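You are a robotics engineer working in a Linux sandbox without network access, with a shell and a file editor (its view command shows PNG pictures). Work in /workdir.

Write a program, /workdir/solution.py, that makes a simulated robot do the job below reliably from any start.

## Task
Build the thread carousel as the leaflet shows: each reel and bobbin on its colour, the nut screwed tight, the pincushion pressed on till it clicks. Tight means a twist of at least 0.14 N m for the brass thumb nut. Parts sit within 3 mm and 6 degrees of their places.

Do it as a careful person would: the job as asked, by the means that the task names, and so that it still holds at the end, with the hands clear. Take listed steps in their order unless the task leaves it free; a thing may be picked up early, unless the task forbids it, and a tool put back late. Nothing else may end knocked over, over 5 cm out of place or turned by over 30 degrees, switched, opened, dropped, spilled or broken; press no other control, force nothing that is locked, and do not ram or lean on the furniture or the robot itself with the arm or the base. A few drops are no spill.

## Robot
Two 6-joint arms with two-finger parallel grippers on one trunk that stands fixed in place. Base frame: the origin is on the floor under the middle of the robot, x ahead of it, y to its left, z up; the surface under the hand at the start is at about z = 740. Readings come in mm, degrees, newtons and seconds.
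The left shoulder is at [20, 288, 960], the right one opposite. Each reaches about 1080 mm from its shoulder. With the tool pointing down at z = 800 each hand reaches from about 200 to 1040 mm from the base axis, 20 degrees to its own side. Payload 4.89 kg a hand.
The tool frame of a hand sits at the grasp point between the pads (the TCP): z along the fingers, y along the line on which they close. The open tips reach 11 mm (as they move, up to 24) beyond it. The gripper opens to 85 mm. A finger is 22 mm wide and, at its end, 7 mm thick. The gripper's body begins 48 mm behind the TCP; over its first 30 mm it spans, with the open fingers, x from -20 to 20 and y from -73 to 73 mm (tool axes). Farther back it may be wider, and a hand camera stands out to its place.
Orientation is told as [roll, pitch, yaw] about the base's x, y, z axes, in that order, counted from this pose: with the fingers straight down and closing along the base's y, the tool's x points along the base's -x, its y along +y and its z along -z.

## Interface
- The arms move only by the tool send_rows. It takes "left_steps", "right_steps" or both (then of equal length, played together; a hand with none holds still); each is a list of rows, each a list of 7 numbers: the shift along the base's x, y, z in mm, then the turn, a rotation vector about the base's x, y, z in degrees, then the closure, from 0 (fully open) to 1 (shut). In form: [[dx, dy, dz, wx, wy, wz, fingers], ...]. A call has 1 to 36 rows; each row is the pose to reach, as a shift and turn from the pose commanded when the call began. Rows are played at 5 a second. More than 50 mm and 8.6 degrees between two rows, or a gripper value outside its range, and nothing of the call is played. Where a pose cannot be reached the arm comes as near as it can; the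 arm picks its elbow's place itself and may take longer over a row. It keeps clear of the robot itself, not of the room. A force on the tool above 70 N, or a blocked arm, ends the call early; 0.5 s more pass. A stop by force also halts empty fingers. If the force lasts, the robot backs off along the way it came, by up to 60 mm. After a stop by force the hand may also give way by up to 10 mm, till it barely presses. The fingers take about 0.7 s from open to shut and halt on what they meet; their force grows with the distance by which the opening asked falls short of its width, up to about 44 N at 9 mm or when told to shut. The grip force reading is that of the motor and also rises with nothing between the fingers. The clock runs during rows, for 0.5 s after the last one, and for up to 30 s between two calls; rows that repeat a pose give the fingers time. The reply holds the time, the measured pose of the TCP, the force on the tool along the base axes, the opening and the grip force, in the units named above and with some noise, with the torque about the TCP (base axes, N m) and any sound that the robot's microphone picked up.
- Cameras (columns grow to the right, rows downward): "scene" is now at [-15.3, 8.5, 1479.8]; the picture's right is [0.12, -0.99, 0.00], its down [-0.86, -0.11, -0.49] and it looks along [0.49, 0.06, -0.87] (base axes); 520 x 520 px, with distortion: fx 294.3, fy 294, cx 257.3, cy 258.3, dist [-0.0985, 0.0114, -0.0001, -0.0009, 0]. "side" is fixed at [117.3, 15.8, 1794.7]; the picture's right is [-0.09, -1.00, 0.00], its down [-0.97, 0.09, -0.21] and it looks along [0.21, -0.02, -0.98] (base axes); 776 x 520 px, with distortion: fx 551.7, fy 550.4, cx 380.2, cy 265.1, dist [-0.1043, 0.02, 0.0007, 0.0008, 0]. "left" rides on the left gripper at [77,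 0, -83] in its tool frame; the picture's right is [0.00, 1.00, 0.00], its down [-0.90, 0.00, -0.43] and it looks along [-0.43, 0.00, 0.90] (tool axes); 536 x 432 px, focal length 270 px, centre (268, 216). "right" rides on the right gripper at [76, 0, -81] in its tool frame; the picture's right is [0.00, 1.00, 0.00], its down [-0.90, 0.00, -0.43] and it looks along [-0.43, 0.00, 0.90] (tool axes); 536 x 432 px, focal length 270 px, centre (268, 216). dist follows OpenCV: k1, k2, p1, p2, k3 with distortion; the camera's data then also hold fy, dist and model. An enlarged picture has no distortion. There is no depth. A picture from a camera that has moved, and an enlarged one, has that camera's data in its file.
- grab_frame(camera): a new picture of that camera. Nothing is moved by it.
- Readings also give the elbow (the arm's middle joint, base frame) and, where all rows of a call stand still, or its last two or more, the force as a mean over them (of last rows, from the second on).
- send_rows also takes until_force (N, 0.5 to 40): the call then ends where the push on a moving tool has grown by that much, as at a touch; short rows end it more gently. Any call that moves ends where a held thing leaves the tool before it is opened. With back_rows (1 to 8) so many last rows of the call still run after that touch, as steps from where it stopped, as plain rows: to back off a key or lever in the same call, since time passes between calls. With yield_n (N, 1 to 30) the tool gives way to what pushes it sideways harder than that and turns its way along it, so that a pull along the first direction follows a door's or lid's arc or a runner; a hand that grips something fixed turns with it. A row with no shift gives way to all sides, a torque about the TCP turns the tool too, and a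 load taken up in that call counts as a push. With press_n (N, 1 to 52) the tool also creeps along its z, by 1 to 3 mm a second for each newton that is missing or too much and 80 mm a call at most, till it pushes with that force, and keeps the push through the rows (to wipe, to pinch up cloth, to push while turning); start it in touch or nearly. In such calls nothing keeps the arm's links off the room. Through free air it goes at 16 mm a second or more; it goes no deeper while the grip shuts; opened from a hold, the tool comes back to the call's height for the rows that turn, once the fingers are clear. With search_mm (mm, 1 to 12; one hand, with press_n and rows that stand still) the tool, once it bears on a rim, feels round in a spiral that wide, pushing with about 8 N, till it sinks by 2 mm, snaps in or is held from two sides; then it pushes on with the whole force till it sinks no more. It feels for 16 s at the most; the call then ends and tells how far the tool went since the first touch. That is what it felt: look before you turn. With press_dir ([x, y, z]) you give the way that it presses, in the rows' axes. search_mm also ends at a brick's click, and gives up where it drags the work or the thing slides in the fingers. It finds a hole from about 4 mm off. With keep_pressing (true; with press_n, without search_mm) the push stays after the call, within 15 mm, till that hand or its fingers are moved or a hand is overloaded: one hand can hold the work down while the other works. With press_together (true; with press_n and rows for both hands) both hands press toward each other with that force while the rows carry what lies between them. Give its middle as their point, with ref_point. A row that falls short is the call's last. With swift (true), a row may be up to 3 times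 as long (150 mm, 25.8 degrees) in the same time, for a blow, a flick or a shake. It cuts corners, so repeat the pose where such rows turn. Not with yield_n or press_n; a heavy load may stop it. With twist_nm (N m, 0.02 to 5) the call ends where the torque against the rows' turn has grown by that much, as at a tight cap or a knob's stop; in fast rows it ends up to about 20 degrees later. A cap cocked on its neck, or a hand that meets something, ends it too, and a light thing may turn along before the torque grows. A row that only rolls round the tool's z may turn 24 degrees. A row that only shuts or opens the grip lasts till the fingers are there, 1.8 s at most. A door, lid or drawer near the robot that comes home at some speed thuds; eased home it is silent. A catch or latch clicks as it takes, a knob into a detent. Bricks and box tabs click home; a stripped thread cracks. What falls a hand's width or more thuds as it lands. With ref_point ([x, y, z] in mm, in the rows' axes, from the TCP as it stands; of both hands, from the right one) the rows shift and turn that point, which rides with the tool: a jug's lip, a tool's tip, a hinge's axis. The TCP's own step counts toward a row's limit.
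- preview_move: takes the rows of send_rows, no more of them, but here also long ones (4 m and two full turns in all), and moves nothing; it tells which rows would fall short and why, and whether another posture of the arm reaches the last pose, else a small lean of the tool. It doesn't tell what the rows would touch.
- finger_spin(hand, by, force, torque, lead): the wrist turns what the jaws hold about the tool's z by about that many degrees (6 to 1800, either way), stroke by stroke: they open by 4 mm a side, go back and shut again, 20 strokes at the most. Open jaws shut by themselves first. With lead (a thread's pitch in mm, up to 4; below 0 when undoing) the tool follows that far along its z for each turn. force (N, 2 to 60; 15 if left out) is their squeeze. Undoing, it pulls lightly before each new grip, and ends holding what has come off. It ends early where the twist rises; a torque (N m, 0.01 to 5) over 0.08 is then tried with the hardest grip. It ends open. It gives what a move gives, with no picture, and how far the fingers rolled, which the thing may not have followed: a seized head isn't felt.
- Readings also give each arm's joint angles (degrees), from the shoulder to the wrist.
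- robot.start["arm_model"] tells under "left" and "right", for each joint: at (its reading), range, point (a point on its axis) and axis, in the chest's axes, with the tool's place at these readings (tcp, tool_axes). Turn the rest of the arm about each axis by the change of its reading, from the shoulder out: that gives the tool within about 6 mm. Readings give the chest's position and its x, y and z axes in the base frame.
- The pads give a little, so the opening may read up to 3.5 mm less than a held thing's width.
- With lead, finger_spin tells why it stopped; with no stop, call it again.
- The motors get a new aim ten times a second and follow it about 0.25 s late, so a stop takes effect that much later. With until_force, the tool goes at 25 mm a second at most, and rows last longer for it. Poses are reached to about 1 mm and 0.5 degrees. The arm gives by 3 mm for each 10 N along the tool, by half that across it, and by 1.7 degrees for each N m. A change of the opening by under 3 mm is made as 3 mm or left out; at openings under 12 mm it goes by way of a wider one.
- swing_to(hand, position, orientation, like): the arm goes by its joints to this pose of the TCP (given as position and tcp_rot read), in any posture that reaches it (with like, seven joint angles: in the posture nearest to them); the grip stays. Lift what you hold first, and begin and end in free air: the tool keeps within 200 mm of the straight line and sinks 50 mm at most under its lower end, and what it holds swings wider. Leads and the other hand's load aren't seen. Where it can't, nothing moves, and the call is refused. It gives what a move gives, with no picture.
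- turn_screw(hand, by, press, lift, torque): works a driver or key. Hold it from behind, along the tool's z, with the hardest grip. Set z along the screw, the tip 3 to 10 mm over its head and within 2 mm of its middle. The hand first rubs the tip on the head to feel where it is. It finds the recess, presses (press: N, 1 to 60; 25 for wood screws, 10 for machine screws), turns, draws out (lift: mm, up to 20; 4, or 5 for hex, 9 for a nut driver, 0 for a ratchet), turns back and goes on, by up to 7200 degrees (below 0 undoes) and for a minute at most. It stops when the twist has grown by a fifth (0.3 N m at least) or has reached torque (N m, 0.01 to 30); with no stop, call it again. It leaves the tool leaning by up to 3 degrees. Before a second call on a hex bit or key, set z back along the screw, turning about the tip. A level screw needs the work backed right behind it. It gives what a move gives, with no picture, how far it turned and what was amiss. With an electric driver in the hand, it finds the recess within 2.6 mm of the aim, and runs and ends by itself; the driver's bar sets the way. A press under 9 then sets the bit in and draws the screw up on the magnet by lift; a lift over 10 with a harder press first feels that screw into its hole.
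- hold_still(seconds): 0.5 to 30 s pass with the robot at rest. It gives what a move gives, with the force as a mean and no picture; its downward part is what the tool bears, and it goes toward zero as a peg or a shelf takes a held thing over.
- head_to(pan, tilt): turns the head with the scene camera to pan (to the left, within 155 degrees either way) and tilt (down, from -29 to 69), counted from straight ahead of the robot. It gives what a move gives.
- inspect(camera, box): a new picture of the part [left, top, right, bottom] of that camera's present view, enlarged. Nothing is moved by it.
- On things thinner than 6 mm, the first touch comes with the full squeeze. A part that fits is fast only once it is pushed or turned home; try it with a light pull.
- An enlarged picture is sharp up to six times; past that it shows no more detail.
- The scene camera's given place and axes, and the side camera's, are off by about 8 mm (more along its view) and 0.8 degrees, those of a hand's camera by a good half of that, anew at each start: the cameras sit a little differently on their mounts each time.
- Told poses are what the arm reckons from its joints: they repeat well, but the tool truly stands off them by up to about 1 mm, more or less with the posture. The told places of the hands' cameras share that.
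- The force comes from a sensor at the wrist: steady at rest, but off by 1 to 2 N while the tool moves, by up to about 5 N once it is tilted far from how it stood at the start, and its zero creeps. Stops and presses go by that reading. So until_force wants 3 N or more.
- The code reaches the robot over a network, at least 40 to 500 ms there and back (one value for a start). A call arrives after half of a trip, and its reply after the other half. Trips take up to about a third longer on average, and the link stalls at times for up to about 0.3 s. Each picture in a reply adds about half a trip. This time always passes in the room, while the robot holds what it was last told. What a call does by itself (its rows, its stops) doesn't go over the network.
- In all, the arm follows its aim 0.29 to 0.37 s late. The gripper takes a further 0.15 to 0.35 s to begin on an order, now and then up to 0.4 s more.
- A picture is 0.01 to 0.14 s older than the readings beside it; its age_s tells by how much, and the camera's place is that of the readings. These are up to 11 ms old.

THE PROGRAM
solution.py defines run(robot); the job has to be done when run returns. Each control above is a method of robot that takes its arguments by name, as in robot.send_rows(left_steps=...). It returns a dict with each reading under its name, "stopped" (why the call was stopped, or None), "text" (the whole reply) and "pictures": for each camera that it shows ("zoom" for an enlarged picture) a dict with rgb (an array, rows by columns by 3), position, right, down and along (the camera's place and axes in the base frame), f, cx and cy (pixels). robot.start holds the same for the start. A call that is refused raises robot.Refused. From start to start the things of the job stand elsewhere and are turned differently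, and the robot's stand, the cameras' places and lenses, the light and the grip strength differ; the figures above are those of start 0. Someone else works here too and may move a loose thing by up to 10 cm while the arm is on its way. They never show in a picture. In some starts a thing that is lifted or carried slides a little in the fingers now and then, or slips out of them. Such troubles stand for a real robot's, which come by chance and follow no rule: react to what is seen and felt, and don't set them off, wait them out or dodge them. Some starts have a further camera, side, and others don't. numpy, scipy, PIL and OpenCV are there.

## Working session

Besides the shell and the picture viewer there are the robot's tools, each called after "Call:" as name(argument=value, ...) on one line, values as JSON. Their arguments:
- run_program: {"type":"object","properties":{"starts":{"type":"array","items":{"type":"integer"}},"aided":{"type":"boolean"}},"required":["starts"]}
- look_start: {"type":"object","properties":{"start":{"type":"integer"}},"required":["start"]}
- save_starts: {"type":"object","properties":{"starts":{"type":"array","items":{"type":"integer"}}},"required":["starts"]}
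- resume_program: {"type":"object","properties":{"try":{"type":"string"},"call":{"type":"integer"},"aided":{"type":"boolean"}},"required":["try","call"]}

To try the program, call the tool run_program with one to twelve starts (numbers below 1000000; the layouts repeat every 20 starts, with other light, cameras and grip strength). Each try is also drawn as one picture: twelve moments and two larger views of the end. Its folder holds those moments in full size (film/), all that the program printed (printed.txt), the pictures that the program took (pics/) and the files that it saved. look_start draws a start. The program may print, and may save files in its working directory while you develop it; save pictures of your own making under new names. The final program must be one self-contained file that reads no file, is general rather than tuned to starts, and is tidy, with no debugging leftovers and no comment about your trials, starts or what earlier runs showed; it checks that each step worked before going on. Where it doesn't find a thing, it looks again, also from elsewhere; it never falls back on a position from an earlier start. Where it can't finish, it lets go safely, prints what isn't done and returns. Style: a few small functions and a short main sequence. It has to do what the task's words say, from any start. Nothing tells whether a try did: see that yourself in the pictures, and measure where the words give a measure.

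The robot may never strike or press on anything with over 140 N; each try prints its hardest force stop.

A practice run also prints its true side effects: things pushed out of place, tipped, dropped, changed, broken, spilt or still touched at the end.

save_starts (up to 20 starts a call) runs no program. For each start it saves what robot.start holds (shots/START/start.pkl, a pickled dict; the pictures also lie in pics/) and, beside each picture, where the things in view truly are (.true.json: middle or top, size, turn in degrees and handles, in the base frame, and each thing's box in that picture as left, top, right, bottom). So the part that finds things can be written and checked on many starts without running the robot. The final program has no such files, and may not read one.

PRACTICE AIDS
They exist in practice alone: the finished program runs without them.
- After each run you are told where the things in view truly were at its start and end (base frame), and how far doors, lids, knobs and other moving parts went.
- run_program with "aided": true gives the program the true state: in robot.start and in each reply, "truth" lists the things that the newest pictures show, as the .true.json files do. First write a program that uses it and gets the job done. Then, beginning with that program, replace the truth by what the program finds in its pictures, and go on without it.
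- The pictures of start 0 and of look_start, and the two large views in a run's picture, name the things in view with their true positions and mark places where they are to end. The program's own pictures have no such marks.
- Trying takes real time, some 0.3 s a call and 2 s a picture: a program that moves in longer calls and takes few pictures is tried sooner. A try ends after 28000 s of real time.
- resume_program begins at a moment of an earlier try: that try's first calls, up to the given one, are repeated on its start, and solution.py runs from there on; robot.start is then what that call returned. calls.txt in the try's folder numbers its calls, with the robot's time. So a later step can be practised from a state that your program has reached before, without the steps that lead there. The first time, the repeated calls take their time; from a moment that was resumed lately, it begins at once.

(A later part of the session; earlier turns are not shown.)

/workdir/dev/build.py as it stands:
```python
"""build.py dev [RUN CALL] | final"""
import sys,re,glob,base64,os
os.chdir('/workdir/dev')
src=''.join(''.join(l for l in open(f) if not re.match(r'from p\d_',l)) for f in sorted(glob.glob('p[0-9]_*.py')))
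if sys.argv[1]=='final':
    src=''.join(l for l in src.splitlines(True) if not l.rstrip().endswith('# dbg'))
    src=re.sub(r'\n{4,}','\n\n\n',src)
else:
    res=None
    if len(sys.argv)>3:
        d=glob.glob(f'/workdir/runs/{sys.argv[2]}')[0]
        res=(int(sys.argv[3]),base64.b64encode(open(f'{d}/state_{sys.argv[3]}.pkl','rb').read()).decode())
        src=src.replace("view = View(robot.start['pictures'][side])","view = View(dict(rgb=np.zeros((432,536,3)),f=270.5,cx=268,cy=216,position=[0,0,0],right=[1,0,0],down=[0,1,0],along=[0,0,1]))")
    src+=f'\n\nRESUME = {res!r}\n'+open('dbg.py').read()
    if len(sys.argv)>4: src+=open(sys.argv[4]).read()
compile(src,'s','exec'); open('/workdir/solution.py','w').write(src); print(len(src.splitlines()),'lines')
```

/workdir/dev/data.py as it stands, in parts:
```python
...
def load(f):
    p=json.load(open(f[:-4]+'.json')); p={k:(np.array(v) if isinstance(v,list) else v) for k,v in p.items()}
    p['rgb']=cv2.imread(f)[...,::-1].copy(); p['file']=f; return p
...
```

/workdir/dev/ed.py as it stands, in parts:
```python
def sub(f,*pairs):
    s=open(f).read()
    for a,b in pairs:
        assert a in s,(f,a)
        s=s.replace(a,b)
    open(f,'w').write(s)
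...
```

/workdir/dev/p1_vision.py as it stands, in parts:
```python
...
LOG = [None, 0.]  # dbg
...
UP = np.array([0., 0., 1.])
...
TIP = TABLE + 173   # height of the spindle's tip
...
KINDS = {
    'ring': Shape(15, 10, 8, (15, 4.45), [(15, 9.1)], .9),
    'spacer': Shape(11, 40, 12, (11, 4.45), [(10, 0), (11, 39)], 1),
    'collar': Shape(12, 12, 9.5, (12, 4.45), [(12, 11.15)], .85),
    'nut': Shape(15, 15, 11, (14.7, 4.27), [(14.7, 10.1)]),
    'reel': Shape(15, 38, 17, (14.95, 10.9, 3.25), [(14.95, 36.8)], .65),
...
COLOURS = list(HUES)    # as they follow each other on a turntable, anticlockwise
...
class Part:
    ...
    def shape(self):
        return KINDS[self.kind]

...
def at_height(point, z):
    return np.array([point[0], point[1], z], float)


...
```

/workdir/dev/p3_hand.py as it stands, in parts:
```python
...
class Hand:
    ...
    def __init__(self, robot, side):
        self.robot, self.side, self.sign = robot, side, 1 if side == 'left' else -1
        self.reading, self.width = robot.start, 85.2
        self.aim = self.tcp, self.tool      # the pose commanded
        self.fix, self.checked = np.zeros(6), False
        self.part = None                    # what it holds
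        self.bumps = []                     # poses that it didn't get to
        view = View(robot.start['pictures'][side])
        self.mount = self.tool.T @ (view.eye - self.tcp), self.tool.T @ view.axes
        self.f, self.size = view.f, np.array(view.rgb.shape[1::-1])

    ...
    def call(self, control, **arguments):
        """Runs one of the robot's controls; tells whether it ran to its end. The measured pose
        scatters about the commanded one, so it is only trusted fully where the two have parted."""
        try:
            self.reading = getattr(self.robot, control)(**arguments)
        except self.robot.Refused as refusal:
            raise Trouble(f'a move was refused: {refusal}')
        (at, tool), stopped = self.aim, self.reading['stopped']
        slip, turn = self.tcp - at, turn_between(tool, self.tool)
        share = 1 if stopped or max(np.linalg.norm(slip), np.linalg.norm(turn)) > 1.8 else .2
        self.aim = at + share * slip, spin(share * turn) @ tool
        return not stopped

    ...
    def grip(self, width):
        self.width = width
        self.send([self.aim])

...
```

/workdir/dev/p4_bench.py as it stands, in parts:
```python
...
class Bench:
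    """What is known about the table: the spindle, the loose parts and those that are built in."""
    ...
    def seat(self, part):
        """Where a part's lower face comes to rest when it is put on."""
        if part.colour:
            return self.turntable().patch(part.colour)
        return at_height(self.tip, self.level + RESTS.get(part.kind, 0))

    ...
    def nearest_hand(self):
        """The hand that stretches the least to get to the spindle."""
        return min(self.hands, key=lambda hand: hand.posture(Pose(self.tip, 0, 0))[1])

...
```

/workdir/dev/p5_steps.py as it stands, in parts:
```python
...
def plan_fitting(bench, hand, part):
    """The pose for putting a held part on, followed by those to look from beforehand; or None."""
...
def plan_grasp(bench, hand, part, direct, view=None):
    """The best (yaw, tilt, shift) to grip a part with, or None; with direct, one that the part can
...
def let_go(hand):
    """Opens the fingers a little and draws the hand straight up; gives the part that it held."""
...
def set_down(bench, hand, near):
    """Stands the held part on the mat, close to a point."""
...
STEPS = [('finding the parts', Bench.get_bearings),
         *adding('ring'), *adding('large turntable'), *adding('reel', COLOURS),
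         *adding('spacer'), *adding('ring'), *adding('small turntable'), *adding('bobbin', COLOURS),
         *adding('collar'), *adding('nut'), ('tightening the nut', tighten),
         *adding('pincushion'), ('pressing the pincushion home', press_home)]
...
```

```bash
cd /workdir && cat dev/p5_steps.py
```

```text
from p4_bench import *  # dbg


# ---------------------------------------------------------------- planning

def grasp(part, yaw, tilt, shift=0.):
    """The pose that grips a part, with the pads shifted sideways by shift."""
    shape, sin, cos = part.shape, np.sin(np.radians(tilt)), np.cos(np.radians(tilt))
    tips = fingertips(2 * shape.radius)
    at = part.top - axes(yaw, tilt) @ [shift - 12 * sin, 0, tips - 3 * abs(sin)]
    return Pose(at_height(at, part.top[2] - shape.depth + tips * cos + 11 * abs(sin)), yaw, tilt)


def opening(part):
    return 2 * part.shape.radius + 8


def rim_cost(view, part):
    """A function that tells how much edge, such as a tray's rim, lies under the fingers at a grasp."""
    rim = at_height(part.top, TABLE + 13)
    if view is None or part.top[2] - part.shape.depth > rim[2] + 2 or part.kind in DISCS:
        return lambda yaw, shift: 0
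    image, points = view.plan(rim, 45, .75)
    edges = np.hypot(*edge_field(image, 5)) * (apart(points, rim) > part.shape.radius + 2)

    def cost(yaw, shift):
        x, y, _ = np.moveaxis((points - rim) @ axes(yaw), -1, 0)
        under = (abs(x + shift) < 12.5) & (abs(abs(y) - part.shape.radius - 7) < 7)
        return 60 * edges[under].mean()
    return cost


def plan_fitting(bench, hand, part):
    """The pose for putting a held part on, followed by those to look from beforehand; or None."""
    options = []
    for yaw in YAWS:
        seat = part.placing(bench.seat(part), yaw)
        if part.colour:
            options.append((0, [seat, shifted(seat, 48 * UP + 1.3 * max(seat.tilt, 0) * heading(yaw))]))
        elif hand.reaches(seat):
            pose = part.placing(bench.tip + 20 * UP, yaw)
            ahead = (part.spread + 8 + max(pose.tilt, 0) / 2.5) * heading(yaw)
            options.append((0, [pose, *(shifted(pose, ahead + side * heading(yaw + 90)) for side in (-52, 52))]))
    return bench.choose(hand, options, opening(part))


def plan_grasp(bench, hand, part, direct, view=None):
    """The best (yaw, tilt, shift) to grip a part with, or None; with direct, one that the part can
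    be put on with. What sits low on the spindle is held at a slant, to let the spindle pass the hand."""
    tilts = {52: 0, 44: 4} if direct and bench.level < TABLE + 40 else {0: 0, 20: 4, -20: 6}
    rim, options = rim_cost(view, part), {}
    for tilt, cost in tilts.items():
        if direct and not plan_fitting(bench, hand, part.gripped(grasp(part, 0, tilt).at, axes(0, tilt))):
            continue
        for shift in (0, -4, 4) if view and tilt == 0 and part.kind not in DISCS else (0,):
            for yaw in YAWS:
                options[yaw, tilt, shift] = cost + abs(shift) / 4 + rim(yaw, shift), [grasp(part, yaw, tilt, shift)]
    best = bench.choose(hand, options.values(), opening(part), part)
    return next((key for key, (_, poses) in options.items() if poses is best), None)


def free_spot(bench, hand, near):
    """The pose that stands the held part on bare mat, as close to a point as may be."""
    part = hand.part
    for place, room in sorted(bench.mat, key=lambda entry: apart(entry[0], near)):
        if room > part.spread + 12 and apart(place, bench.tip) > FOOT.radius + part.spread + 40 and all(
                apart(place, other.top) > part.spread + other.spread + 30 for other in bench.loose):
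            poses = bench.choose(hand, [(0, [part.placing(at_height(place, TABLE), yaw)]) for yaw in YAWS],
                                 opening(part))
            if poses:
                return poses[0]
    return part.placing(part.top - part.shape.height * UP, hand.pose.yaw)


# ---------------------------------------------------------------- picking and setting down

def approach(hand, part, plan):
    """Takes a close look at a part and brings the open fingers down around it; tells whether it was there."""
    shape = part.shape
    hand.travel(shifted(grasp(part, *plan), (shape.depth + 22) * UP))
    view = hand.view(part.top - shape.height / 3 * UP, part.spread + 14)
    top = locate(view, shape, part.top, 6, rise=1.5, least=.3)
    if top is None:
        return False
    part.top = top
    pose = grasp(part, *plan)
    if not (hand.feel(shifted(pose, (shape.depth + 3) * UP), 5) and hand.feel(pose, 2.5)):
        if hand.tcp[2] - pose.at[2] > shape.depth - 4:
            hand.bumps.append(pose)
            raise Trouble('the hand touched something on its way down')
        hand.move(shifted(hand.pose, UP))
    return True


def pick(bench, hand, part, direct):
    """Looks at a part from above, grips it and lifts it."""
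    hand.width = opening(part)
    view = bench.look_down(hand, part.top, part.spread + 45)
    top = locate(view, part.shape, part.top, 12, rise=.3)
    if top is not None:
        part.top = top
        plan = plan_grasp(bench, hand, part, direct, view) or plan_grasp(bench, hand, part, False, view)
        if not plan:
            raise Trouble('there is no room to grip it')
    if top is None or not approach(hand, part, plan):
        bench.loose.remove(part)
        raise Trouble('it is no longer where it was')
    hand.grip(2 * part.shape.radius - 11)
    bench.loose.remove(part)
    if abs(hand.read('grip_width') - 2 * part.shape.radius + .5) > 3:
        hand.bumps.append(hand.pose)
        hand.grip(opening(part))
        raise Trouble('the fingers did not close on it')
    hand.part = part.gripped(hand.tcp, hand.tool)
    hand.move(shifted(hand.pose, 12 * UP), step=6)
    hand.rise()
    hand.check_hold()


def let_go(hand):
    """Opens the fingers a little and draws the hand straight up; gives the part that it held."""
    part, hand.part = hand.part, None
    part.top = hand.tcp + hand.tool @ part.hold.top
    hand.grip(opening(part))
    hand.move(shifted(hand.pose, (part.shape.depth + 4) * UP), step=8)
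    hand.rise()
    return part


def set_down(bench, hand, near):
    """Stands the held part on the mat, close to a point."""
    pose = free_spot(bench, hand, near)
    hand.travel(aloft(pose))
    if hand.feel(shifted(pose, 12 * UP), 5):
        hand.feel(shifted(pose, -5 * UP))
    bench.loose.append(let_go(hand))


def fetch(bench, kind, colour):
    """Gets a part into a hand that can put it on, if need be by way of the mat in front of the foot."""
    for _ in range(3):
        part = bench.find(kind, colour)
        hands = bench.hands[::1 if part.top[1] > bench.home[1] else -1]
        hand, direct = next(((hand, direct) for direct in (True, False) for hand in hands
                             if plan_grasp(bench, hand, part, direct)), (hands[0], False))
        log('  FETCH', hand.side, direct)  # dbg
        pick(bench, hand, part, direct)
        if direct:
            return hand
        set_down(bench, hand, bench.tip - [130, 0, 0])
        bench.loose.reverse()
    raise Trouble('no hand can both grip it and put it on')


# ---------------------------------------------------------------- putting on

def find_tip(bench, hand, lookouts):
    """Measures the spindle's tip from two sides."""
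    views, sights = [], []
    hand.travel(lookouts[0])
    for pose in lookouts:
        hand.go(pose)
        views.append(hand.view(bench.tip - 4 * UP, 20))
        found = spot(views[-1], SPINDLE, bench.tip, 10)
        log('   tip', [(round(float(s), 2), p - bench.tip) for s, p in found[:2]])  # dbg
        if not found or found[0][0] < .33:
            hand.bumps.append(shifted(pose, np.append(bench.tip[:2] - pose.at[:2], 0)))
            raise Trouble('the spindle is no longer where it was')
        sights.append((views[-1], views[-1].project(found[0][1])))
    fit = refine(views, SPINDLE, triangulate(sights))
    log('   tip fit', fit.top, fit.top - bench.tip, fit.support)  # dbg
    if abs(fit.top[2] - TIP) > 5:
        raise Trouble('the views of the spindle disagree')
    bench.shift_carousel(fit.top)
    return fit.top


def find_peg(bench, hand, lookout):
    """Measures the tip of the peg that has the held part's colour."""
    table, colour = bench.turntable(), hand.part.colour
    disc = DISCS[table.kind]
    before = table.patch(colour)
    hand.travel(aloft(lookout))
    view = hand.view(table.patch(colour), 1.4 * disc.radius)
    log('   wheel', table.yaw, wheel([view], table.kind, table.top))  # dbg
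    table.yaw, fit = wheel([view], table.kind, table.top)
    patch = locate(view, disc.patch, table.patch(colour), 10, rise=.3)
    if patch is not None and apart(patch, before) < 15:
        hand.go(shifted(lookout, patch - before))
        patch = locate(hand.view(patch, disc.patch.radius + 8), disc.patch, patch, 5, rise=1.5)
        if patch is not None:
            table.yaw = bearing(patch - bench.tip) - 60 * COLOURS.index(colour)
            return patch + disc.peg * UP
    raise Trouble('its peg is no longer where it was')


def thread(hand, tip, yaw):
    """Brings the held part's hole over the tip of a peg or of the spindle, probing around it if
    need be; gives the place where it went on."""
    for turn in (None, 180, 0, 120, 300, 240, 60):
        place = tip if turn is None else tip + 1.4 * heading(yaw + turn)
        hand.go(hand.part.placing(place + 12 * UP, yaw))
        hand.check_hold()
        hand.move(hand.part.placing(place + 4 * UP, yaw), step=5)
        if hand.feel(hand.part.placing(place - 6 * UP, yaw), 1.2, 4):
            return place
        log('MISSED')  # dbg
        hand.move(shifted(hand.pose, 6 * UP))
    raise Trouble('its hole does not go over the tip')


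def lower(bench, hand, place, yaw):
    """Lowers the threaded part on to its seat, or as far as the spindle leaves room for the hand."""
    part, points = hand.part, bench.obstacles()
    seat = part.placing(at_height(place, bench.seat(part)[2]), yaw)
    points = points[points[:, 2] > bench.level + 3]
    short = 0 if part.colour else next(rise for rise in range(0, 300, 2)
                                       if clearance(shifted(seat, rise * UP), opening(part), points) > 3)
    goal = shifted(seat, (short or min(5, hand.tcp[2] - seat.at[2])) * UP)
    if not hand.feel(goal, 5, 5):
        hand.feel(goal, force=9)
    if not short:
        hand.feel(shifted(seat, -5 * UP))
    log('   seated', short, hand.tcp[2] - seat.at[2])  # dbg
    if hand.tcp[2] - seat.at[2] > short + 4.5:
        raise Trouble('it does not go all the way down')


def put_on(bench, hand):
    """Puts the held part on its peg or on the spindle."""
    poses = plan_fitting(bench, hand, hand.part)
    if not poses:
        raise Trouble('it cannot be put on as it is held')
    if hand.part.colour:
        tip = find_peg(bench, hand, poses[1])
    else:
        tip = find_tip(bench, hand, poses[1:])
        hand.go(hand.part.placing(tip + 20 * UP, poses[0].yaw))
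    lower(bench, hand, thread(hand, tip, poses[0].yaw), poses[0].yaw)
    let_go(hand)


def confirm(bench, hand, part):
    """Checks by a picture, from other sides if need be, that a part sits in its place."""
    top = bench.seat(part) + part.shape.height * UP
    for turn in (0, 50, -100):
        pose = aloft(Pose(top, hand.pose.yaw + turn, 0))
        if turn and hand.reaches(pose):
            hand.travel(pose)
        view = hand.view(top, part.spread + 20)
        found = locate(view, part.shape, top, 4.5, rise=1.5, least=.32)
        if found is not None:
            part.top = at_height(found if part.colour else top, top[2])
            if part.kind in DISCS:
                part.yaw = wheel([view], part.kind, found)[0]
            return
    raise Trouble('it does not show in its place')


def add(bench, kind, colour):
    """Builds in one part."""
    hand = fetch(bench, kind, colour)
    part = hand.part
    try:
        put_on(bench, hand)
    except Trouble:
        if hand.holding():
            raise
        log('LOST')  # dbg
        hand.part = None
        hand.rise()
    confirm(bench, hand, part)
    bench.built.append(part)


# ---------------------------------------------------------------- screwing and pressing

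def upright_over(bench, hand, point):
    """The yaw with which the hand best stands upright over a point of the carousel."""
    poses = bench.choose(hand, [(abs(hand.unwound(pose) - hand.posture(pose)[0]) / 30, [pose])
                                for pose in (aloft(Pose(point, yaw, 0)) for yaw in YAWS)], hand.width)
    if not poses:
        raise Trouble('the top of the spindle is out of reach')
    return poses[0].yaw


def straddle(bench, hand, nut):
    """Brings the open fingers around the nut."""
    hand.width = opening(nut)
    if not approach(hand, nut, (upright_over(bench, hand, nut.top), 0)):
        raise Trouble('the nut is no longer where it was')
    bench.shift_carousel(nut.top)


def twist(hand, nut):
    """Grips the nut and turns it on, pressing so that the foot stays; gives the most twist that held."""
    hand.grip(2 * nut.shape.radius - 11)
    hand.send([hand.aim] * 4, press_n=6)
    rest, most = hand.read('torque')[2], 0
    for _ in range(8):
        at, tool = hand.aim
        hand.send([(at, spin(-turn * UP) @ tool) for turn in (1, 2, 3, 4, 4, 4)], press_n=6, twist_nm=TIGHT + .1)
        most = max(most, hand.read('torque')[2] - rest)
        log('   twist', hand.read('torque')[2] - rest, hand.tcp, hand.read('contact_force'))  # dbg
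        if most > TIGHT + .06:
            break
    hand.grip(opening(nut))
    return most


def tighten(bench):
    """Screws the nut down and measures that it is tight."""
    hand, nut = bench.use(bench.nearest_hand()), bench.built[-1]
    for _ in range(6):
        straddle(bench, hand, nut)
        hand.call('finger_spin', hand=hand.side, by=1800, lead=PITCH, torque=.08)
        nut.top[2] = max(bench.level, nut.top[2] - PITCH * hand.reading.get('fingers rolled', 0) / 360)
        if hand.reading['stopped']:
            straddle(bench, hand, nut)
            if twist(hand, nut) > TIGHT + .02 and nut.top[2] < bench.level + 2.5:
                return hand.rise()
    raise Trouble('it does not get tight')


def press_home(bench):
    """Presses on the pincushion with shut fingers till it clicks."""
    hand, cushion = bench.use(bench.nearest_hand()), bench.built[-1]
    hand.width = opening(cushion)
    yaw, reach = upright_over(bench, hand, cushion.top), (cushion.shape.bulge + fingertips(0)) * UP
    hand.travel(Pose(cushion.top + reach + 25 * UP, yaw, 0))
    top = locate(hand.view(cushion.top, 40), cushion.shape, cushion.top, 6, rise=.3, least=.3)
    if top is None:
        raise Trouble('the pincushion is no longer where it was')
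    hand.grip(0)
    if hand.feel(Pose(top + reach + 6 * UP, yaw, 0), 5):
        hand.feel(Pose(top + reach - 8 * UP, yaw, 0))
    for force in (22, 30, 40):
        hand.send([hand.aim] * 10, press_n=force)
        log('   press', force, hand.tcp - top - reach, hand.read('contact_force'), hand.reading.get('heard'))  # dbg
        if any(sound in str(hand.reading.get('heard')) for sound in ('snap', 'click')):
            return hand.rise()
    raise Trouble('it does not click')


# ---------------------------------------------------------------- the job

def release(bench):
    """Sets down whatever is held and raises the hands."""
    for hand in bench.hands:
        if hand.part and hand.holding():
            set_down(bench, bench.use(hand), hand.part.top)
        elif hand.holding():
            hand.grip(min(85, hand.read('grip_width') + 8))
        hand.part = None
        hand.move(aloft(hand.pose))


def persist(bench, name, step, *arguments):
    """Runs a step till it works, with empty hands and a new look at the carousel after each mishap."""
    for attempt in range(7):
        try:
            if attempt:
                release(bench)
            if attempt and bench.mat:
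                bench.find_carousel()
            step(bench, *arguments)
            return True
        except Trouble as trouble:
            print(f'{name}: {trouble}')
            log('TROUBLE', name, trouble)  # dbg
    return False


def adding(kind, colours=(None,)):
    return [(f'the {colour} {kind}' if colour else f'the {kind}', add, kind, colour) for colour in colours]


STEPS = [('finding the parts', Bench.get_bearings),
         *adding('ring'), *adding('large turntable'), *adding('reel', COLOURS),
         *adding('spacer'), *adding('ring'), *adding('small turntable'), *adding('bobbin', COLOURS),
         *adding('collar'), *adding('nut'), ('tightening the nut', tighten),
         *adding('pincushion'), ('pressing the pincushion home', press_home)]


def run(robot):
    robot = Spy(robot)  # dbg
    bench = Bench(robot)
    if RESUME: restore(bench)  # dbg
    steps = list(STEPS)
    steps = steps[getattr(bench, 'done', 0):]; log('STEP', steps[0][0])  # dbg
    while steps and persist(bench, *steps[0]):
        steps.pop(0)
        bench.done = len(STEPS) - len(steps); save(bench); log('STEP', steps and steps[0][0])  # dbg
    persist(bench, 'letting go', release)
    for hand in bench.hands:
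        bench.park(hand)
    print('Not done: ' + ', '.join(name for name, *_ in steps) if steps else 'The carousel is built.')
```

```bash
cd /workdir && ls runs; nproc; grep -h "TEXT" runs/01[2-5]*/log.txt | cut -c1-420 | head -30; grep -rn "fingers rolled\|heard" runs/*/printed.txt runs/*/log.txt | cut -c1-300 | head; cat dev/x3.py | head -50
```

```text
002_start0
003_start0
004_start0
004_start10
004_start17
004_start5
005_start0
006_start0
006_start5
007_start0
008_start0
008_start5
009_start0
010_start0
011_start0
012_start0
013_start0
014_start0
015_start0
2
 820.4 TEXT 482 finger_spin ['fingers rolled: 40.0', 'strokes: 1', 'stopped: the grip shut on nothing']
 823.0 TEXT 484 finger_spin ['fingers rolled: 0.0', 'strokes: 0', 'stopped: the jaws are shut, and hold nothing']
 825.7 TEXT 486 finger_spin ['fingers rolled: 0.0', 'strokes: 0', 'stopped: the jaws are shut, and hold nothing']
 870.5 TEXT 493 finger_spin ['fingers rolled: 720.0', 'strokes: 5']
 925.4 TEXT 495 finger_spin ['fingers rolled: 720.0', 'strokes: 5']
 989.7 TEXT 497 finger_spin ['fingers rolled: 670.0', 'strokes: 6', 'stopped: the twist at the wrist rose to the torque asked for']
 883.5 TEXT 493 finger_spin ['fingers rolled: 940.0', 'strokes: 6']
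 949.5 TEXT 494 finger_spin ['fingers rolled: 900.0', 'strokes: 6']
 986.6 TEXT 495 finger_spin ['fingers rolled: 279.0', 'strokes: 4', 'stopped: the twist at the wrist rose to the torque asked for']
1030.3 TEXT 518 send_rows ['stops so far: 1, the hardest at 70 N', 'stopped in row 6 (left hand): the force on the tool passed its limit at 70 N (the readings are from after the stop); the commanded pose is now the measured one']
1033.9 TEXT 519 send_rows ['stops so far: 1, the hardest at 70 N']
1037.0 TEXT 521 send_rows ['stops so far: 1, the hardest at 70 N']
1039.5 TEXT 523 send_rows ['stops so far: 1, the hardest at 70 N']
1042.4 TEXT 524 send_rows ['stops so far: 1, the hardest at 70 N']
1044.3 TEXT 525 send_rows ['stops so far: 1, the hardest at 70 N']
1045.9 TEXT 526 send_rows ['stops so far: 1, the hardest at 70 N']
1048.0 TEXT 527 send_rows ['stops so far: 1, the hardest at 70 N']
1051.8 TEXT 529 send_rows ['stops so far: 1, the hardest at 70 N']
1053.9 TEXT 531 send_rows ['stops so far: 1, the hardest at 70 N']
1055.9 TEXT 533 send_rows ['stops so far: 1, the hardest at 70 N']
1057.2 TEXT 534 send_rows ['stops so far: 1, the hardest at 70 N']
1059.4 TEXT 536 send_rows ['stops so far: 1, the hardest at 70 N']
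1061.7 TEXT 537 send_rows ['stops so far: 1, the hardest at 70 N']
1064.2 TEXT 538 send_rows ['stops so far: 1, the hardest at 70 N']
1067.0 TEXT 540 send_rows ['stops so far: 1, the hardest at 70 N']
1069.8 TEXT 542 send_rows ['heard: snap', 'stops so far: 1, the hardest at 70 N']
1072.6 TEXT 544 send_rows ['stops so far: 1, the hardest at 70 N']
1075.5 TEXT 546 send_rows ['stops so far: 1, the hardest at 70 N']
runs/013_start0/printed.txt:23:fingers rolled: 670.0
runs/013_start0/printed.txt:25:stopped: the twist at the wrist rose to the torque asked for {'stopped': 'the twist at the wrist rose to the torque asked for', 'time': 989.7, 'left_position': [429.5, 540.3, 1059.8], 'left_tcp_rot': [0.0, -0.2, 0.2], 'left_contact_force': [0.2, 0.4, 0.4], 'left_mean f
runs/012_start0/log.txt:34: 820.4 TEXT 482 finger_spin ['fingers rolled: 40.0', 'strokes: 1', 'stopped: the grip shut on nothing']
runs/012_start0/log.txt:37: 823.0 TEXT 484 finger_spin ['fingers rolled: 0.0', 'strokes: 0', 'stopped: the jaws are shut, and hold nothing']
runs/012_start0/log.txt:40: 825.7 TEXT 486 finger_spin ['fingers rolled: 0.0', 'strokes: 0', 'stopped: the jaws are shut, and hold nothing']
runs/013_start0/log.txt:49: 870.5 TEXT 493 finger_spin ['fingers rolled: 720.0', 'strokes: 5']
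runs/013_start0/log.txt:52: 925.4 TEXT 495 finger_spin ['fingers rolled: 720.0', 'strokes: 5']
runs/013_start0/log.txt:55: 989.7 TEXT 497 finger_spin ['fingers rolled: 670.0', 'strokes: 6', 'stopped: the twist at the wrist rose to the torque asked for']
runs/014_start0/log.txt:48: 883.5 TEXT 493 finger_spin ['fingers rolled: 940.0', 'strokes: 6']
runs/014_start0/log.txt:50: 949.5 TEXT 494 finger_spin ['fingers rolled: 900.0', 'strokes: 6']

def run(robot):
    robot = Spy(robot)
    bench = Bench(robot)
    restore(bench)
    part = bench.find('nut', None)
    hand = bench.hands[1]
    hand.reading = robot.start; hand.aim = hand.tcp, hand.tool; bench.loose.remove(part)
    tip = np.array([395.7, 101.9, 913]); bench.shift_carousel(tip); seat = at_height(tip, bench.level); yaw = 0
    hand.part = part; hand.hold = Fit(np.array([0, 0, 13.3]), np.array([0, 0, -1.]), 1)
    def at(): log('at', hand.tcp - hand.placing(seat, yaw).at, hand.read('tcp_rot'), hand.read('contact_force'), hand.read('torque'), hand.read('grip_width'))
    hand.width = 38
    top = locate(hand.view(seat + 14*UP, 30), part.shape, seat + 15*UP, 6, .25)
    part.top = top
    hand.go(grasp(part, yaw, 0)); at()
    hand.grip(19); at()
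    hand.send([hand.aim]*4, press_n=10); at()
    for i in range(14):
        a = hand.aim
        hand.send([(a[0], spin([0,0,-k]) @ a[1]) for k in (1,2,3,4,4,4)], press_n=10, twist_nm=.3); at()
        if abs(hand.read('torque')[2]) > .28: break
    hand.send([hand.aim]*4); at()
    hand.grip(38); at()
    hand.part = None; hand.go(aloft(hand.pose)); bench.built.append(part)
    locate(hand.view(seat + 14*UP, 30), part.shape, seat + 15*UP, 6, .25)
    save(bench)
    part = bench.find('pincushion', None)
    pick(bench, hand, part)
    tip, yaw = onto_spindle(bench, hand)
    seat = at_height(tip, bench.level)
    hand.go(hand.placing(tip + 12 * UP, yaw))
    hand.check_hold()
    hand.move(hand.placing(tip + 4 * UP, yaw), step=5)
    hand.feel(hand.placing(seat - 4*UP, yaw), 1.2, 4); at()
    for f in (8, 14, 20, 26, 32):
        hand.send([hand.aim]*8, press_n=f); at()
        hand.view(tip, 45)
        if 'click' in hand.reading['text']: print(hand.reading['text']); break
    hand.check_hold()
    hand.feel(shifted(hand.pose, 3*UP), .5, 3); at()
    hand.move(shifted(hand.pose, -3*UP), step=1); at()
    let_go(hand)
    locate(hand.view(seat + 27*UP, 40), part.shape, seat + 27*UP, 6)
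    hand.park()
```

```bash
cd /workdir && python3 dev/build.py dev && ls dev shots | head -80; cat dev/data.py
```

```text
1311 lines
dev:
build.py
cal.py
cal2.py
cal3.py
data.py
dbg.py
e1.py
e2.py
e3.py
e4.py
ed.py
lib0.py
mont.py
p1_vision.py
p2_fit.py
p3_hand.py
p4_bench.py
p5_steps.py
t1.py
t10.py
t11.py
t12.py
t13.py
t14.py
t2.py
t3.py
t4.py
t5.py
t6.py
t7.py
t8.py
t9.py
vis.py
vm.py
x1.py
x2.py
x3.py

shots:
0
1
10
11
12
13
14
15
16
17
18
19
2
3
4
5
6
7
8
9
import cv2,glob,json,os,numpy as np
def load(f):
    p=json.load(open(f[:-4]+'.json')); p={k:(np.array(v) if isinstance(v,list) else v) for k,v in p.items()}
    p['rgb']=cv2.imread(f)[...,::-1].copy(); p['file']=f; return p
def pics(run,cam='*'):
    d=glob.glob(f'/workdir/runs/{run}')[0]
    return sorted(glob.glob(d+f'/pics/*_{cam}.png'),key=lambda f:int(os.path.basename(f).split('_')[0]))
def vload(run,n):
    import pickle; from p1_vision import View
    d=glob.glob(f'/workdir/runs/{run}')[0]; p=pickle.load(open(f'{d}/v/{n:04d}.pkl','rb')); p['rgb']=cv2.imread(f'{d}/v/{n:04d}.png')[...,::-1]
    v=View(p,p['fix'],p['told']); v.meta=p; return v
```

```bash
cd /workdir && sed -n 25p runs/013_start0/printed.txt | cut -c1-3000; cat runs/015_start0/printed.txt | cut -c1-600 | head -40
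```

```text
stopped: the twist at the wrist rose to the torque asked for {'stopped': 'the twist at the wrist rose to the torque asked for', 'time': 989.7, 'left_position': [429.5, 540.3, 1059.8], 'left_tcp_rot': [0.0, -0.2, 0.2], 'left_contact_force': [0.2, 0.4, 0.4], 'left_mean force': [0.07, 0.29, 0.45], 'left_torque': [-0.05, 0.0, 0.0], 'left_grip_width': 32.5, 'left_grip_force': 0.1, 'left_joint angles': [-38.3, -16.7, 0.0, 116.3, 99.7, 89.9, -38.1], 'left_elbow': [-32.0, 339.0, 1367.1], 'right_position': [395.2, 99.8, 916.5], 'right_tcp_rot': [1.2, -0.1, -15.3], 'right_contact_force': [1.0, 0.6, -0.7], 'right_mean force': [0.87, 0.85, -0.43], 'right_torque': [-0.09, 0.13, -0.04], 'right_grip_width': 44.0, 'right_grip_force': 0.0, 'right_joint angles': [44.4, 22.1, 0.0, 98.1, 121.3, 89.4, 59.8], 'right_elbow': [169.0, -303.0, 1354.1], 'chest position': [0.0, -0.0, 960.0], 'chest axes': [[1.0, 0.0, 0.0], [0.0, 1.0, 0.0], [0.0, 0.0, 1.0]], 'head pan, tilt': [6.9, 60.6], 'fingers rolled': 670.0, 'strokes': 6}
Traceback (most recent call last):
  File "solution.py", line 1140, in run
    hand.check_hold()
    ~~~~~~~~~~~~~~~^^
  File "solution.py", line 641, in check_hold
    raise Trouble(f'the {self.part.kind} sits askew between the fingers')
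<run_path>.Trouble: the pincushion sits askew between the fingers
```

```bash
cd /workdir && ls shots/3 shots/3/pics && python3 -c "
import json,glob
for f in glob.glob('shots/3/pics/*.true.json'):
    d=json.load(open(f)); print(f,len(d), json.dumps(d)[:700])
"; cat dev/t13.py | head -30; cat dev/ed.py
```

```text
shots/3:
pics
start.pkl

shots/3/pics:
000_left.json
000_left.png
000_left.true.json
000_right.json
000_right.png
000_right.true.json
000_scene.json
000_scene.png
000_scene.true.json
000_side.json
000_side.png
000_side.true.json
shots/3/pics/000_side.true.json 2 {"time_s": 0.0, "things": [{"name": "carousel foot", "centre": [457.0, 138.0, 826.0], "size": [144.0, 144.0, 173.0], "yaw": -25.0, "tilt": 0, "foot_top_z": [740.0, 913.0], "box": [275, 214, 354, 290]}, {"name": "white bearing ring", "centre": [362.0, 277.0, 750.0], "size": [30.0, 30.0, 10.0], "yaw": -38.0, "tilt": 0, "foot_top_z": [745.0, 755.0], "box": [247, 315, 264, 332]}, {"name": "large turntable", "centre": [501.0, 427.0, 763.0], "size": [143.0, 143.0, 36.0], "yaw": -90.0, "tilt": 0, "foot_top_z": [745.0, 781.0], "box": [119, 239, 197, 316]}, {"name": "long brown spacer", "centre": [543.0, 297.0, 765.0], "size": [22.0, 22.0, 40.0], "yaw": -90.0, "tilt": 0, "foot_top_z": [745.0, 785.0],
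shots/3/pics/000_scene.true.json 2 {"time_s": 0.0, "things": [{"name": "carousel foot", "centre": [457.0, 138.0, 826.0], "size": [144.0, 144.0, 173.0], "yaw": -25.0, "tilt": 0, "foot_top_z": [740.0, 913.0], "box": [220, 217, 269, 277]}, {"name": "white bearing ring", "centre": [362.0, 277.0, 750.0], "size": [30.0, 30.0, 10.0], "yaw": -38.0, "tilt": 0, "foot_top_z": [745.0, 755.0], "box": [183, 269, 195, 280]}, {"name": "large turntable", "centre": [501.0, 427.0, 763.0], "size": [143.0, 143.0, 36.0], "yaw": -90.0, "tilt": 0, "foot_top_z": [745.0, 781.0], "box": [134, 209, 181, 248]}, {"name": "long brown spacer", "centre": [543.0, 297.0, 765.0], "size": [22.0, 22.0, 40.0], "yaw": -90.0, "tilt": 0, "foot_top_z": [745.0, 785.0],
shots/3/pics/000_right.true.json 2 {"time_s": 0.0, "things": [{"name": "carousel foot", "centre": [457.0, 138.0, 826.0], "size": [144.0, 144.0, 173.0], "yaw": -25.0, "tilt": 0, "foot_top_z": [740.0, 913.0], "box": [477, 41, 536, 154]}, {"name": "white bearing ring", "centre": [362.0, 277.0, 750.0], "size": [30.0, 30.0, 10.0], "yaw": -38.0, "tilt": 0, "foot_top_z": [745.0, 755.0]}, {"name": "large turntable", "centre": [501.0, 427.0, 763.0], "size": [143.0, 143.0, 36.0], "yaw": -90.0, "tilt": 0, "foot_top_z": [745.0, 781.0]}, {"name": "long brown spacer", "centre": [543.0, 297.0, 765.0], "size": [22.0, 22.0, 40.0], "yaw": -90.0, "tilt": 0, "foot_top_z": [745.0, 785.0]}, {"name": "white bearing ring", "centre": [612.0, 261.0, 7
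shots/3/pics/000_left.true.json 2 {"time_s": 0.0, "things": [{"name": "carousel foot", "centre": [457.0, 138.0, 826.0], "size": [144.0, 144.0, 173.0], "yaw": -25.0, "tilt": 0, "foot_top_z": [740.0, 913.0], "box": [203, 0, 323, 60]}, {"name": "white bearing ring", "centre": [362.0, 277.0, 750.0], "size": [30.0, 30.0, 10.0], "yaw": -38.0, "tilt": 0, "foot_top_z": [745.0, 755.0]}, {"name": "large turntable", "centre": [501.0, 427.0, 763.0], "size": [143.0, 143.0, 36.0], "yaw": -90.0, "tilt": 0, "foot_top_z": [745.0, 781.0], "box": [435, 0, 536, 97]}, {"name": "long brown spacer", "centre": [543.0, 297.0, 765.0], "size": [22.0, 22.0, 40.0], "yaw": -90.0, "tilt": 0, "foot_top_z": [745.0, 785.0], "box": [376, 60, 406, 81]}, {"name
from data import *; from p3_hand import *; import p2_fit, re, sys
def holds(kind):
    for run in ('009_start0','010_start0','011_start0','012_start0','013_start0','014_start0','015_start0'):
        txt=open(f'/workdir/runs/{run}/log.txt').read()
        for m in re.finditer(r'pic (\d+)\n.*?spot.*\n.*fit \[(.*?)\].*\n(?:.*move.*\n){4}.*pic (\d+)\n.*?hold '+kind,txt):
            yield vload(run,int(m[1])),np.array(m[2].split(),float),vload(run,int(m[3]))
def test(kind,sh):
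    out=[]
    for c,top,v in holds(kind):
        me=v.meta; T=me['tool']; f=refine([c],sh,spot(c,sh,top,6)[0][1],rise=1.5)
        tool0=c.meta['tool']; t=me['tcp']+T@(me['hold'][0]+tool0.T@(f.top-top)); ax=T@me['hold'][1]
        s,p=spot(v,sh,t,10,ax)[0]; g=refine([v],sh,p,ax,lean=6)
        out.append([(f.top[2]-sh.height-740+2.5)%5-2.5,*(T.T@(g.top-t))[[0,2]],np.degrees(T.T@(g.axis-ax))[0],(T.T@(g.top-t-sh.height*(g.axis-ax)))[0],s,g.support])
    out=np.array(out); print(kind,sh[3:],len(out),'\n   [dz x z tilt bx s sup] mean',out.mean(0),'sd',out.std(0))
if __name__=='__main__':
  n=KINDS['nut']
  for R in (14.6,14.8,15,15.1): test('nut',n._replace(circles=(R,4.27),arcs=[(R,10)]))
  b=KINDS['bobbin']
  for arcs in ([(10.25,11.6)],[(10.25,1.1),(10.25,12)],[(10.25,1.1),(10.25,11),(10.25,12)],[(10.25,12)]): test('bobbin',b._replace(arcs=arcs))
  b=KINDS['pincushion']
  for arcs in ([(20,25.5)],[(20,26)],[(20,26.5)]):
    for bu in (9,11): test('pincushion',b._replace(arcs=arcs,bulge=bu))
  test('reel',KINDS['reel'])
def sub(f,*pairs):
    s=open(f).read()
    for a,b in pairs:
        assert a in s,(f,a)
        s=s.replace(a,b)
    open(f,'w').write(s)
def between(f,a,b,new):
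    s=open(f).read(); i=s.index(a); j=s.index(b,i) if b else len(s)
    open(f,'w').write(s[:i]+new+s[j:])
```

```bash
cd /workdir/dev && cat > plan20.py <<'E'
import json,pickle,glob,time,sys
from p5_steps import *
import p1_vision
p1_vision.LOG[0]=open('/tmp/plan.log','w')
NAMES={'white bearing ring':'ring','long brown spacer':'spacer'}
def things(s):
    out={}
    for f in glob.glob(f'/workdir/shots/{s}/pics/*.true.json'):
        for t in json.load(open(f))['things']: out[(t['name'],tuple(t['centre']))]=t
    return list(out.values())
if __name__=='__main__':
  print(sorted({t['name'] for s in range(20) for t in things(s)}))
  for s in range(20):
    class R: start=pickle.load(open(f'/workdir/shots/{s}/start.pkl','rb')); Refused=Exception
    b=Bench(R); T=things(s)
    for t in T:
        n=t['name']
        if 'foot' in n: b.home=b.tip=at_height(t['centre'],TIP); continue
        k=next((k for k in KINDS if k in n),None)
        if not k: continue
        col=next((c for c in COLOURS if c in n.split()),None) if k in('reel','bobbin') else None
        p=Part(k,at_height(t['centre'],t['foot_top_z'][0]+KINDS[k].height),colour=col); b.loose.append(p)
    res=[]; t0=time.time()
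    for name,step,*a in STEPS:
        if step is not add: continue
        part=next((p for p in b.loose if (p.kind,p.colour)==tuple(a)),None)
        if part is None:
            res.append('?'); part=Part(a[0],b.tip,colour=a[1])
        else:
            hands=b.hands[::1 if part.top[1]>b.home[1] else -1]
            hand,direct,plan=next(((h,d,pl) for d in (True,False) for h in hands for pl in [plan_grasp(b,h,part,d)] if pl),(hands[0],None,None))
            res.append((hand.side[0] if hand is hands[0] else hand.side[0].upper())+('' if direct else '*' if plan else '!!')+(str(plan[1]) if plan and plan[1] else ''))
            b.loose.remove(part)
        part.top=b.seat(part)+part.shape.height*UP; b.built.append(part)
    print(s,b.tip[:2],' '.join(res),b.nearest_hand().side,round(time.time()-t0))
E
python3 plan20.py
```

```text
['black collar', 'blue cotton reel', 'carousel foot', 'green cotton reel', 'green plastic bobbin', 'large turntable', 'long brown spacer', 'orange cotton reel', 'orange plastic bobbin', 'red cotton reel', 'red plastic bobbin', 'small turntable', 'white bearing ring', 'yellow cotton reel', 'yellow plastic bobbin']
0 [396. 100.] l52 l52 r r r r r ? l l l20 r r20 r r20 ? ? l-20 ? ? left 9
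1 [402.  58.] l52 l52 r-20 r r r r ? l l l r r r r ? ? l ? ? left 9
2 [407.  31.] l52 l52 r r r r r ? l l l20 r20 r20 r r ? ? l ? ? left 9
3 [457. 138.] l52 l52 r r r r r ? l l-20 l r r r r ? ? l ? ? left 9
4 [468. 127.] l52 l52 r r r r r ? l l l r r r r ? ? l ? ? left 8
5 [667. 131.] l52 l52 r r20 r r r ? l l l r r r r ? ? l ? ? left 6
6 [666. 139.] l52 l52 r L r r r ? l l l r r r r ? ? l-20 ? ? left 8
7 [518. 139.] l52 l52 r r r r r ? l l l r r r r ? ? l ? ? left 10
8 [446. -11.] l52 l52 r r r r r ? l l l r r r r ? ? l-20 ? ? right 10
9 [395. 124.] l52 l52 r r r r r ? l l l20 r r20 r r ? ? l ? ? left 10
10 [775. 127.] l52 l52 L20 L r20 r r20 ? l l l r20 r20 r20 r20 ? ? l ? ? left 7
11 [512. -20.] l52 l52 r r r r r ? l l l r r r r ? ? l ? ? right 11
12 [449. 121.] l52 l52 r r r r r ? l-20 l l r r r r ? ? l ? ? left 11
13 [566. 125.] l52 l52 r r r r r ? l l l r r r r ? ? l ? ? left 10
14 [564. 137.] l52 l52 r r r r r ? l l l r r r r ? ? l ? ? left 10
15 [410.  98.] l52 l52 r r r r r ? l l l20 r r r r ? ? l ? ? left 11
16 [444. 134.] l52 l52 r r r r r ? l l l r r r r ? ? l ? ? left 10
17 [449.   9.] l52 l52 r r r r r ? l l-20 l r r r r ? ? l ? ? left 10
18 [410.  30.] l52 l52 r r r r r ? l l l20 r r r r ? ? l-20 ? ? left 9
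19 [542. 123.] l52 l52 r-20 r r r r ? l l l r r r r ? ? l ? ? left 9
```

```bash
cd /workdir/dev && python3 - <<'E'
from ed import *
sub('p5_steps.py',
("    bench.loose.append(let_go(hand))\n","    bench.loose.insert(0, let_go(hand))\n"),
("""        if direct:
            return hand
        set_down(bench, hand, bench.tip - [130, 0, 0])
        bench.loose.reverse()
""","""        if plan_fitting(bench, hand, hand.part):
            return hand
        set_down(bench, hand, bench.tip - [130, 0, 0])
"""),
("""    hand.grip(0)
""","""    hand.grip(0)
    hand.heard = ''
"""),
("hand.reading.get('heard'))  # dbg","hand.heard)  # dbg"),
("""        if any(sound in str(hand.reading.get('heard')) for sound in ('snap', 'click')):
""","""        if 'snap' in hand.heard or 'click' in hand.heard:
"""))
sub('p3_hand.py',
("""        self.bumps = []                     # poses that it didn't get to
""","""        self.bumps = []                     # poses that it didn't get to
        self.heard = ''                     # the sounds during its moves
"""),
("""        (at, tool), stopped = self.aim, self.reading['stopped']
""","""        self.heard += ''.join(line for line in self.reading['text'].splitlines() if line.startswith('heard'))
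        (at, tool), stopped = self.aim, self.reading['stopped']
"""))
E
cd .. && python3 dev/build.py dev
```

```text
1313 lines
```

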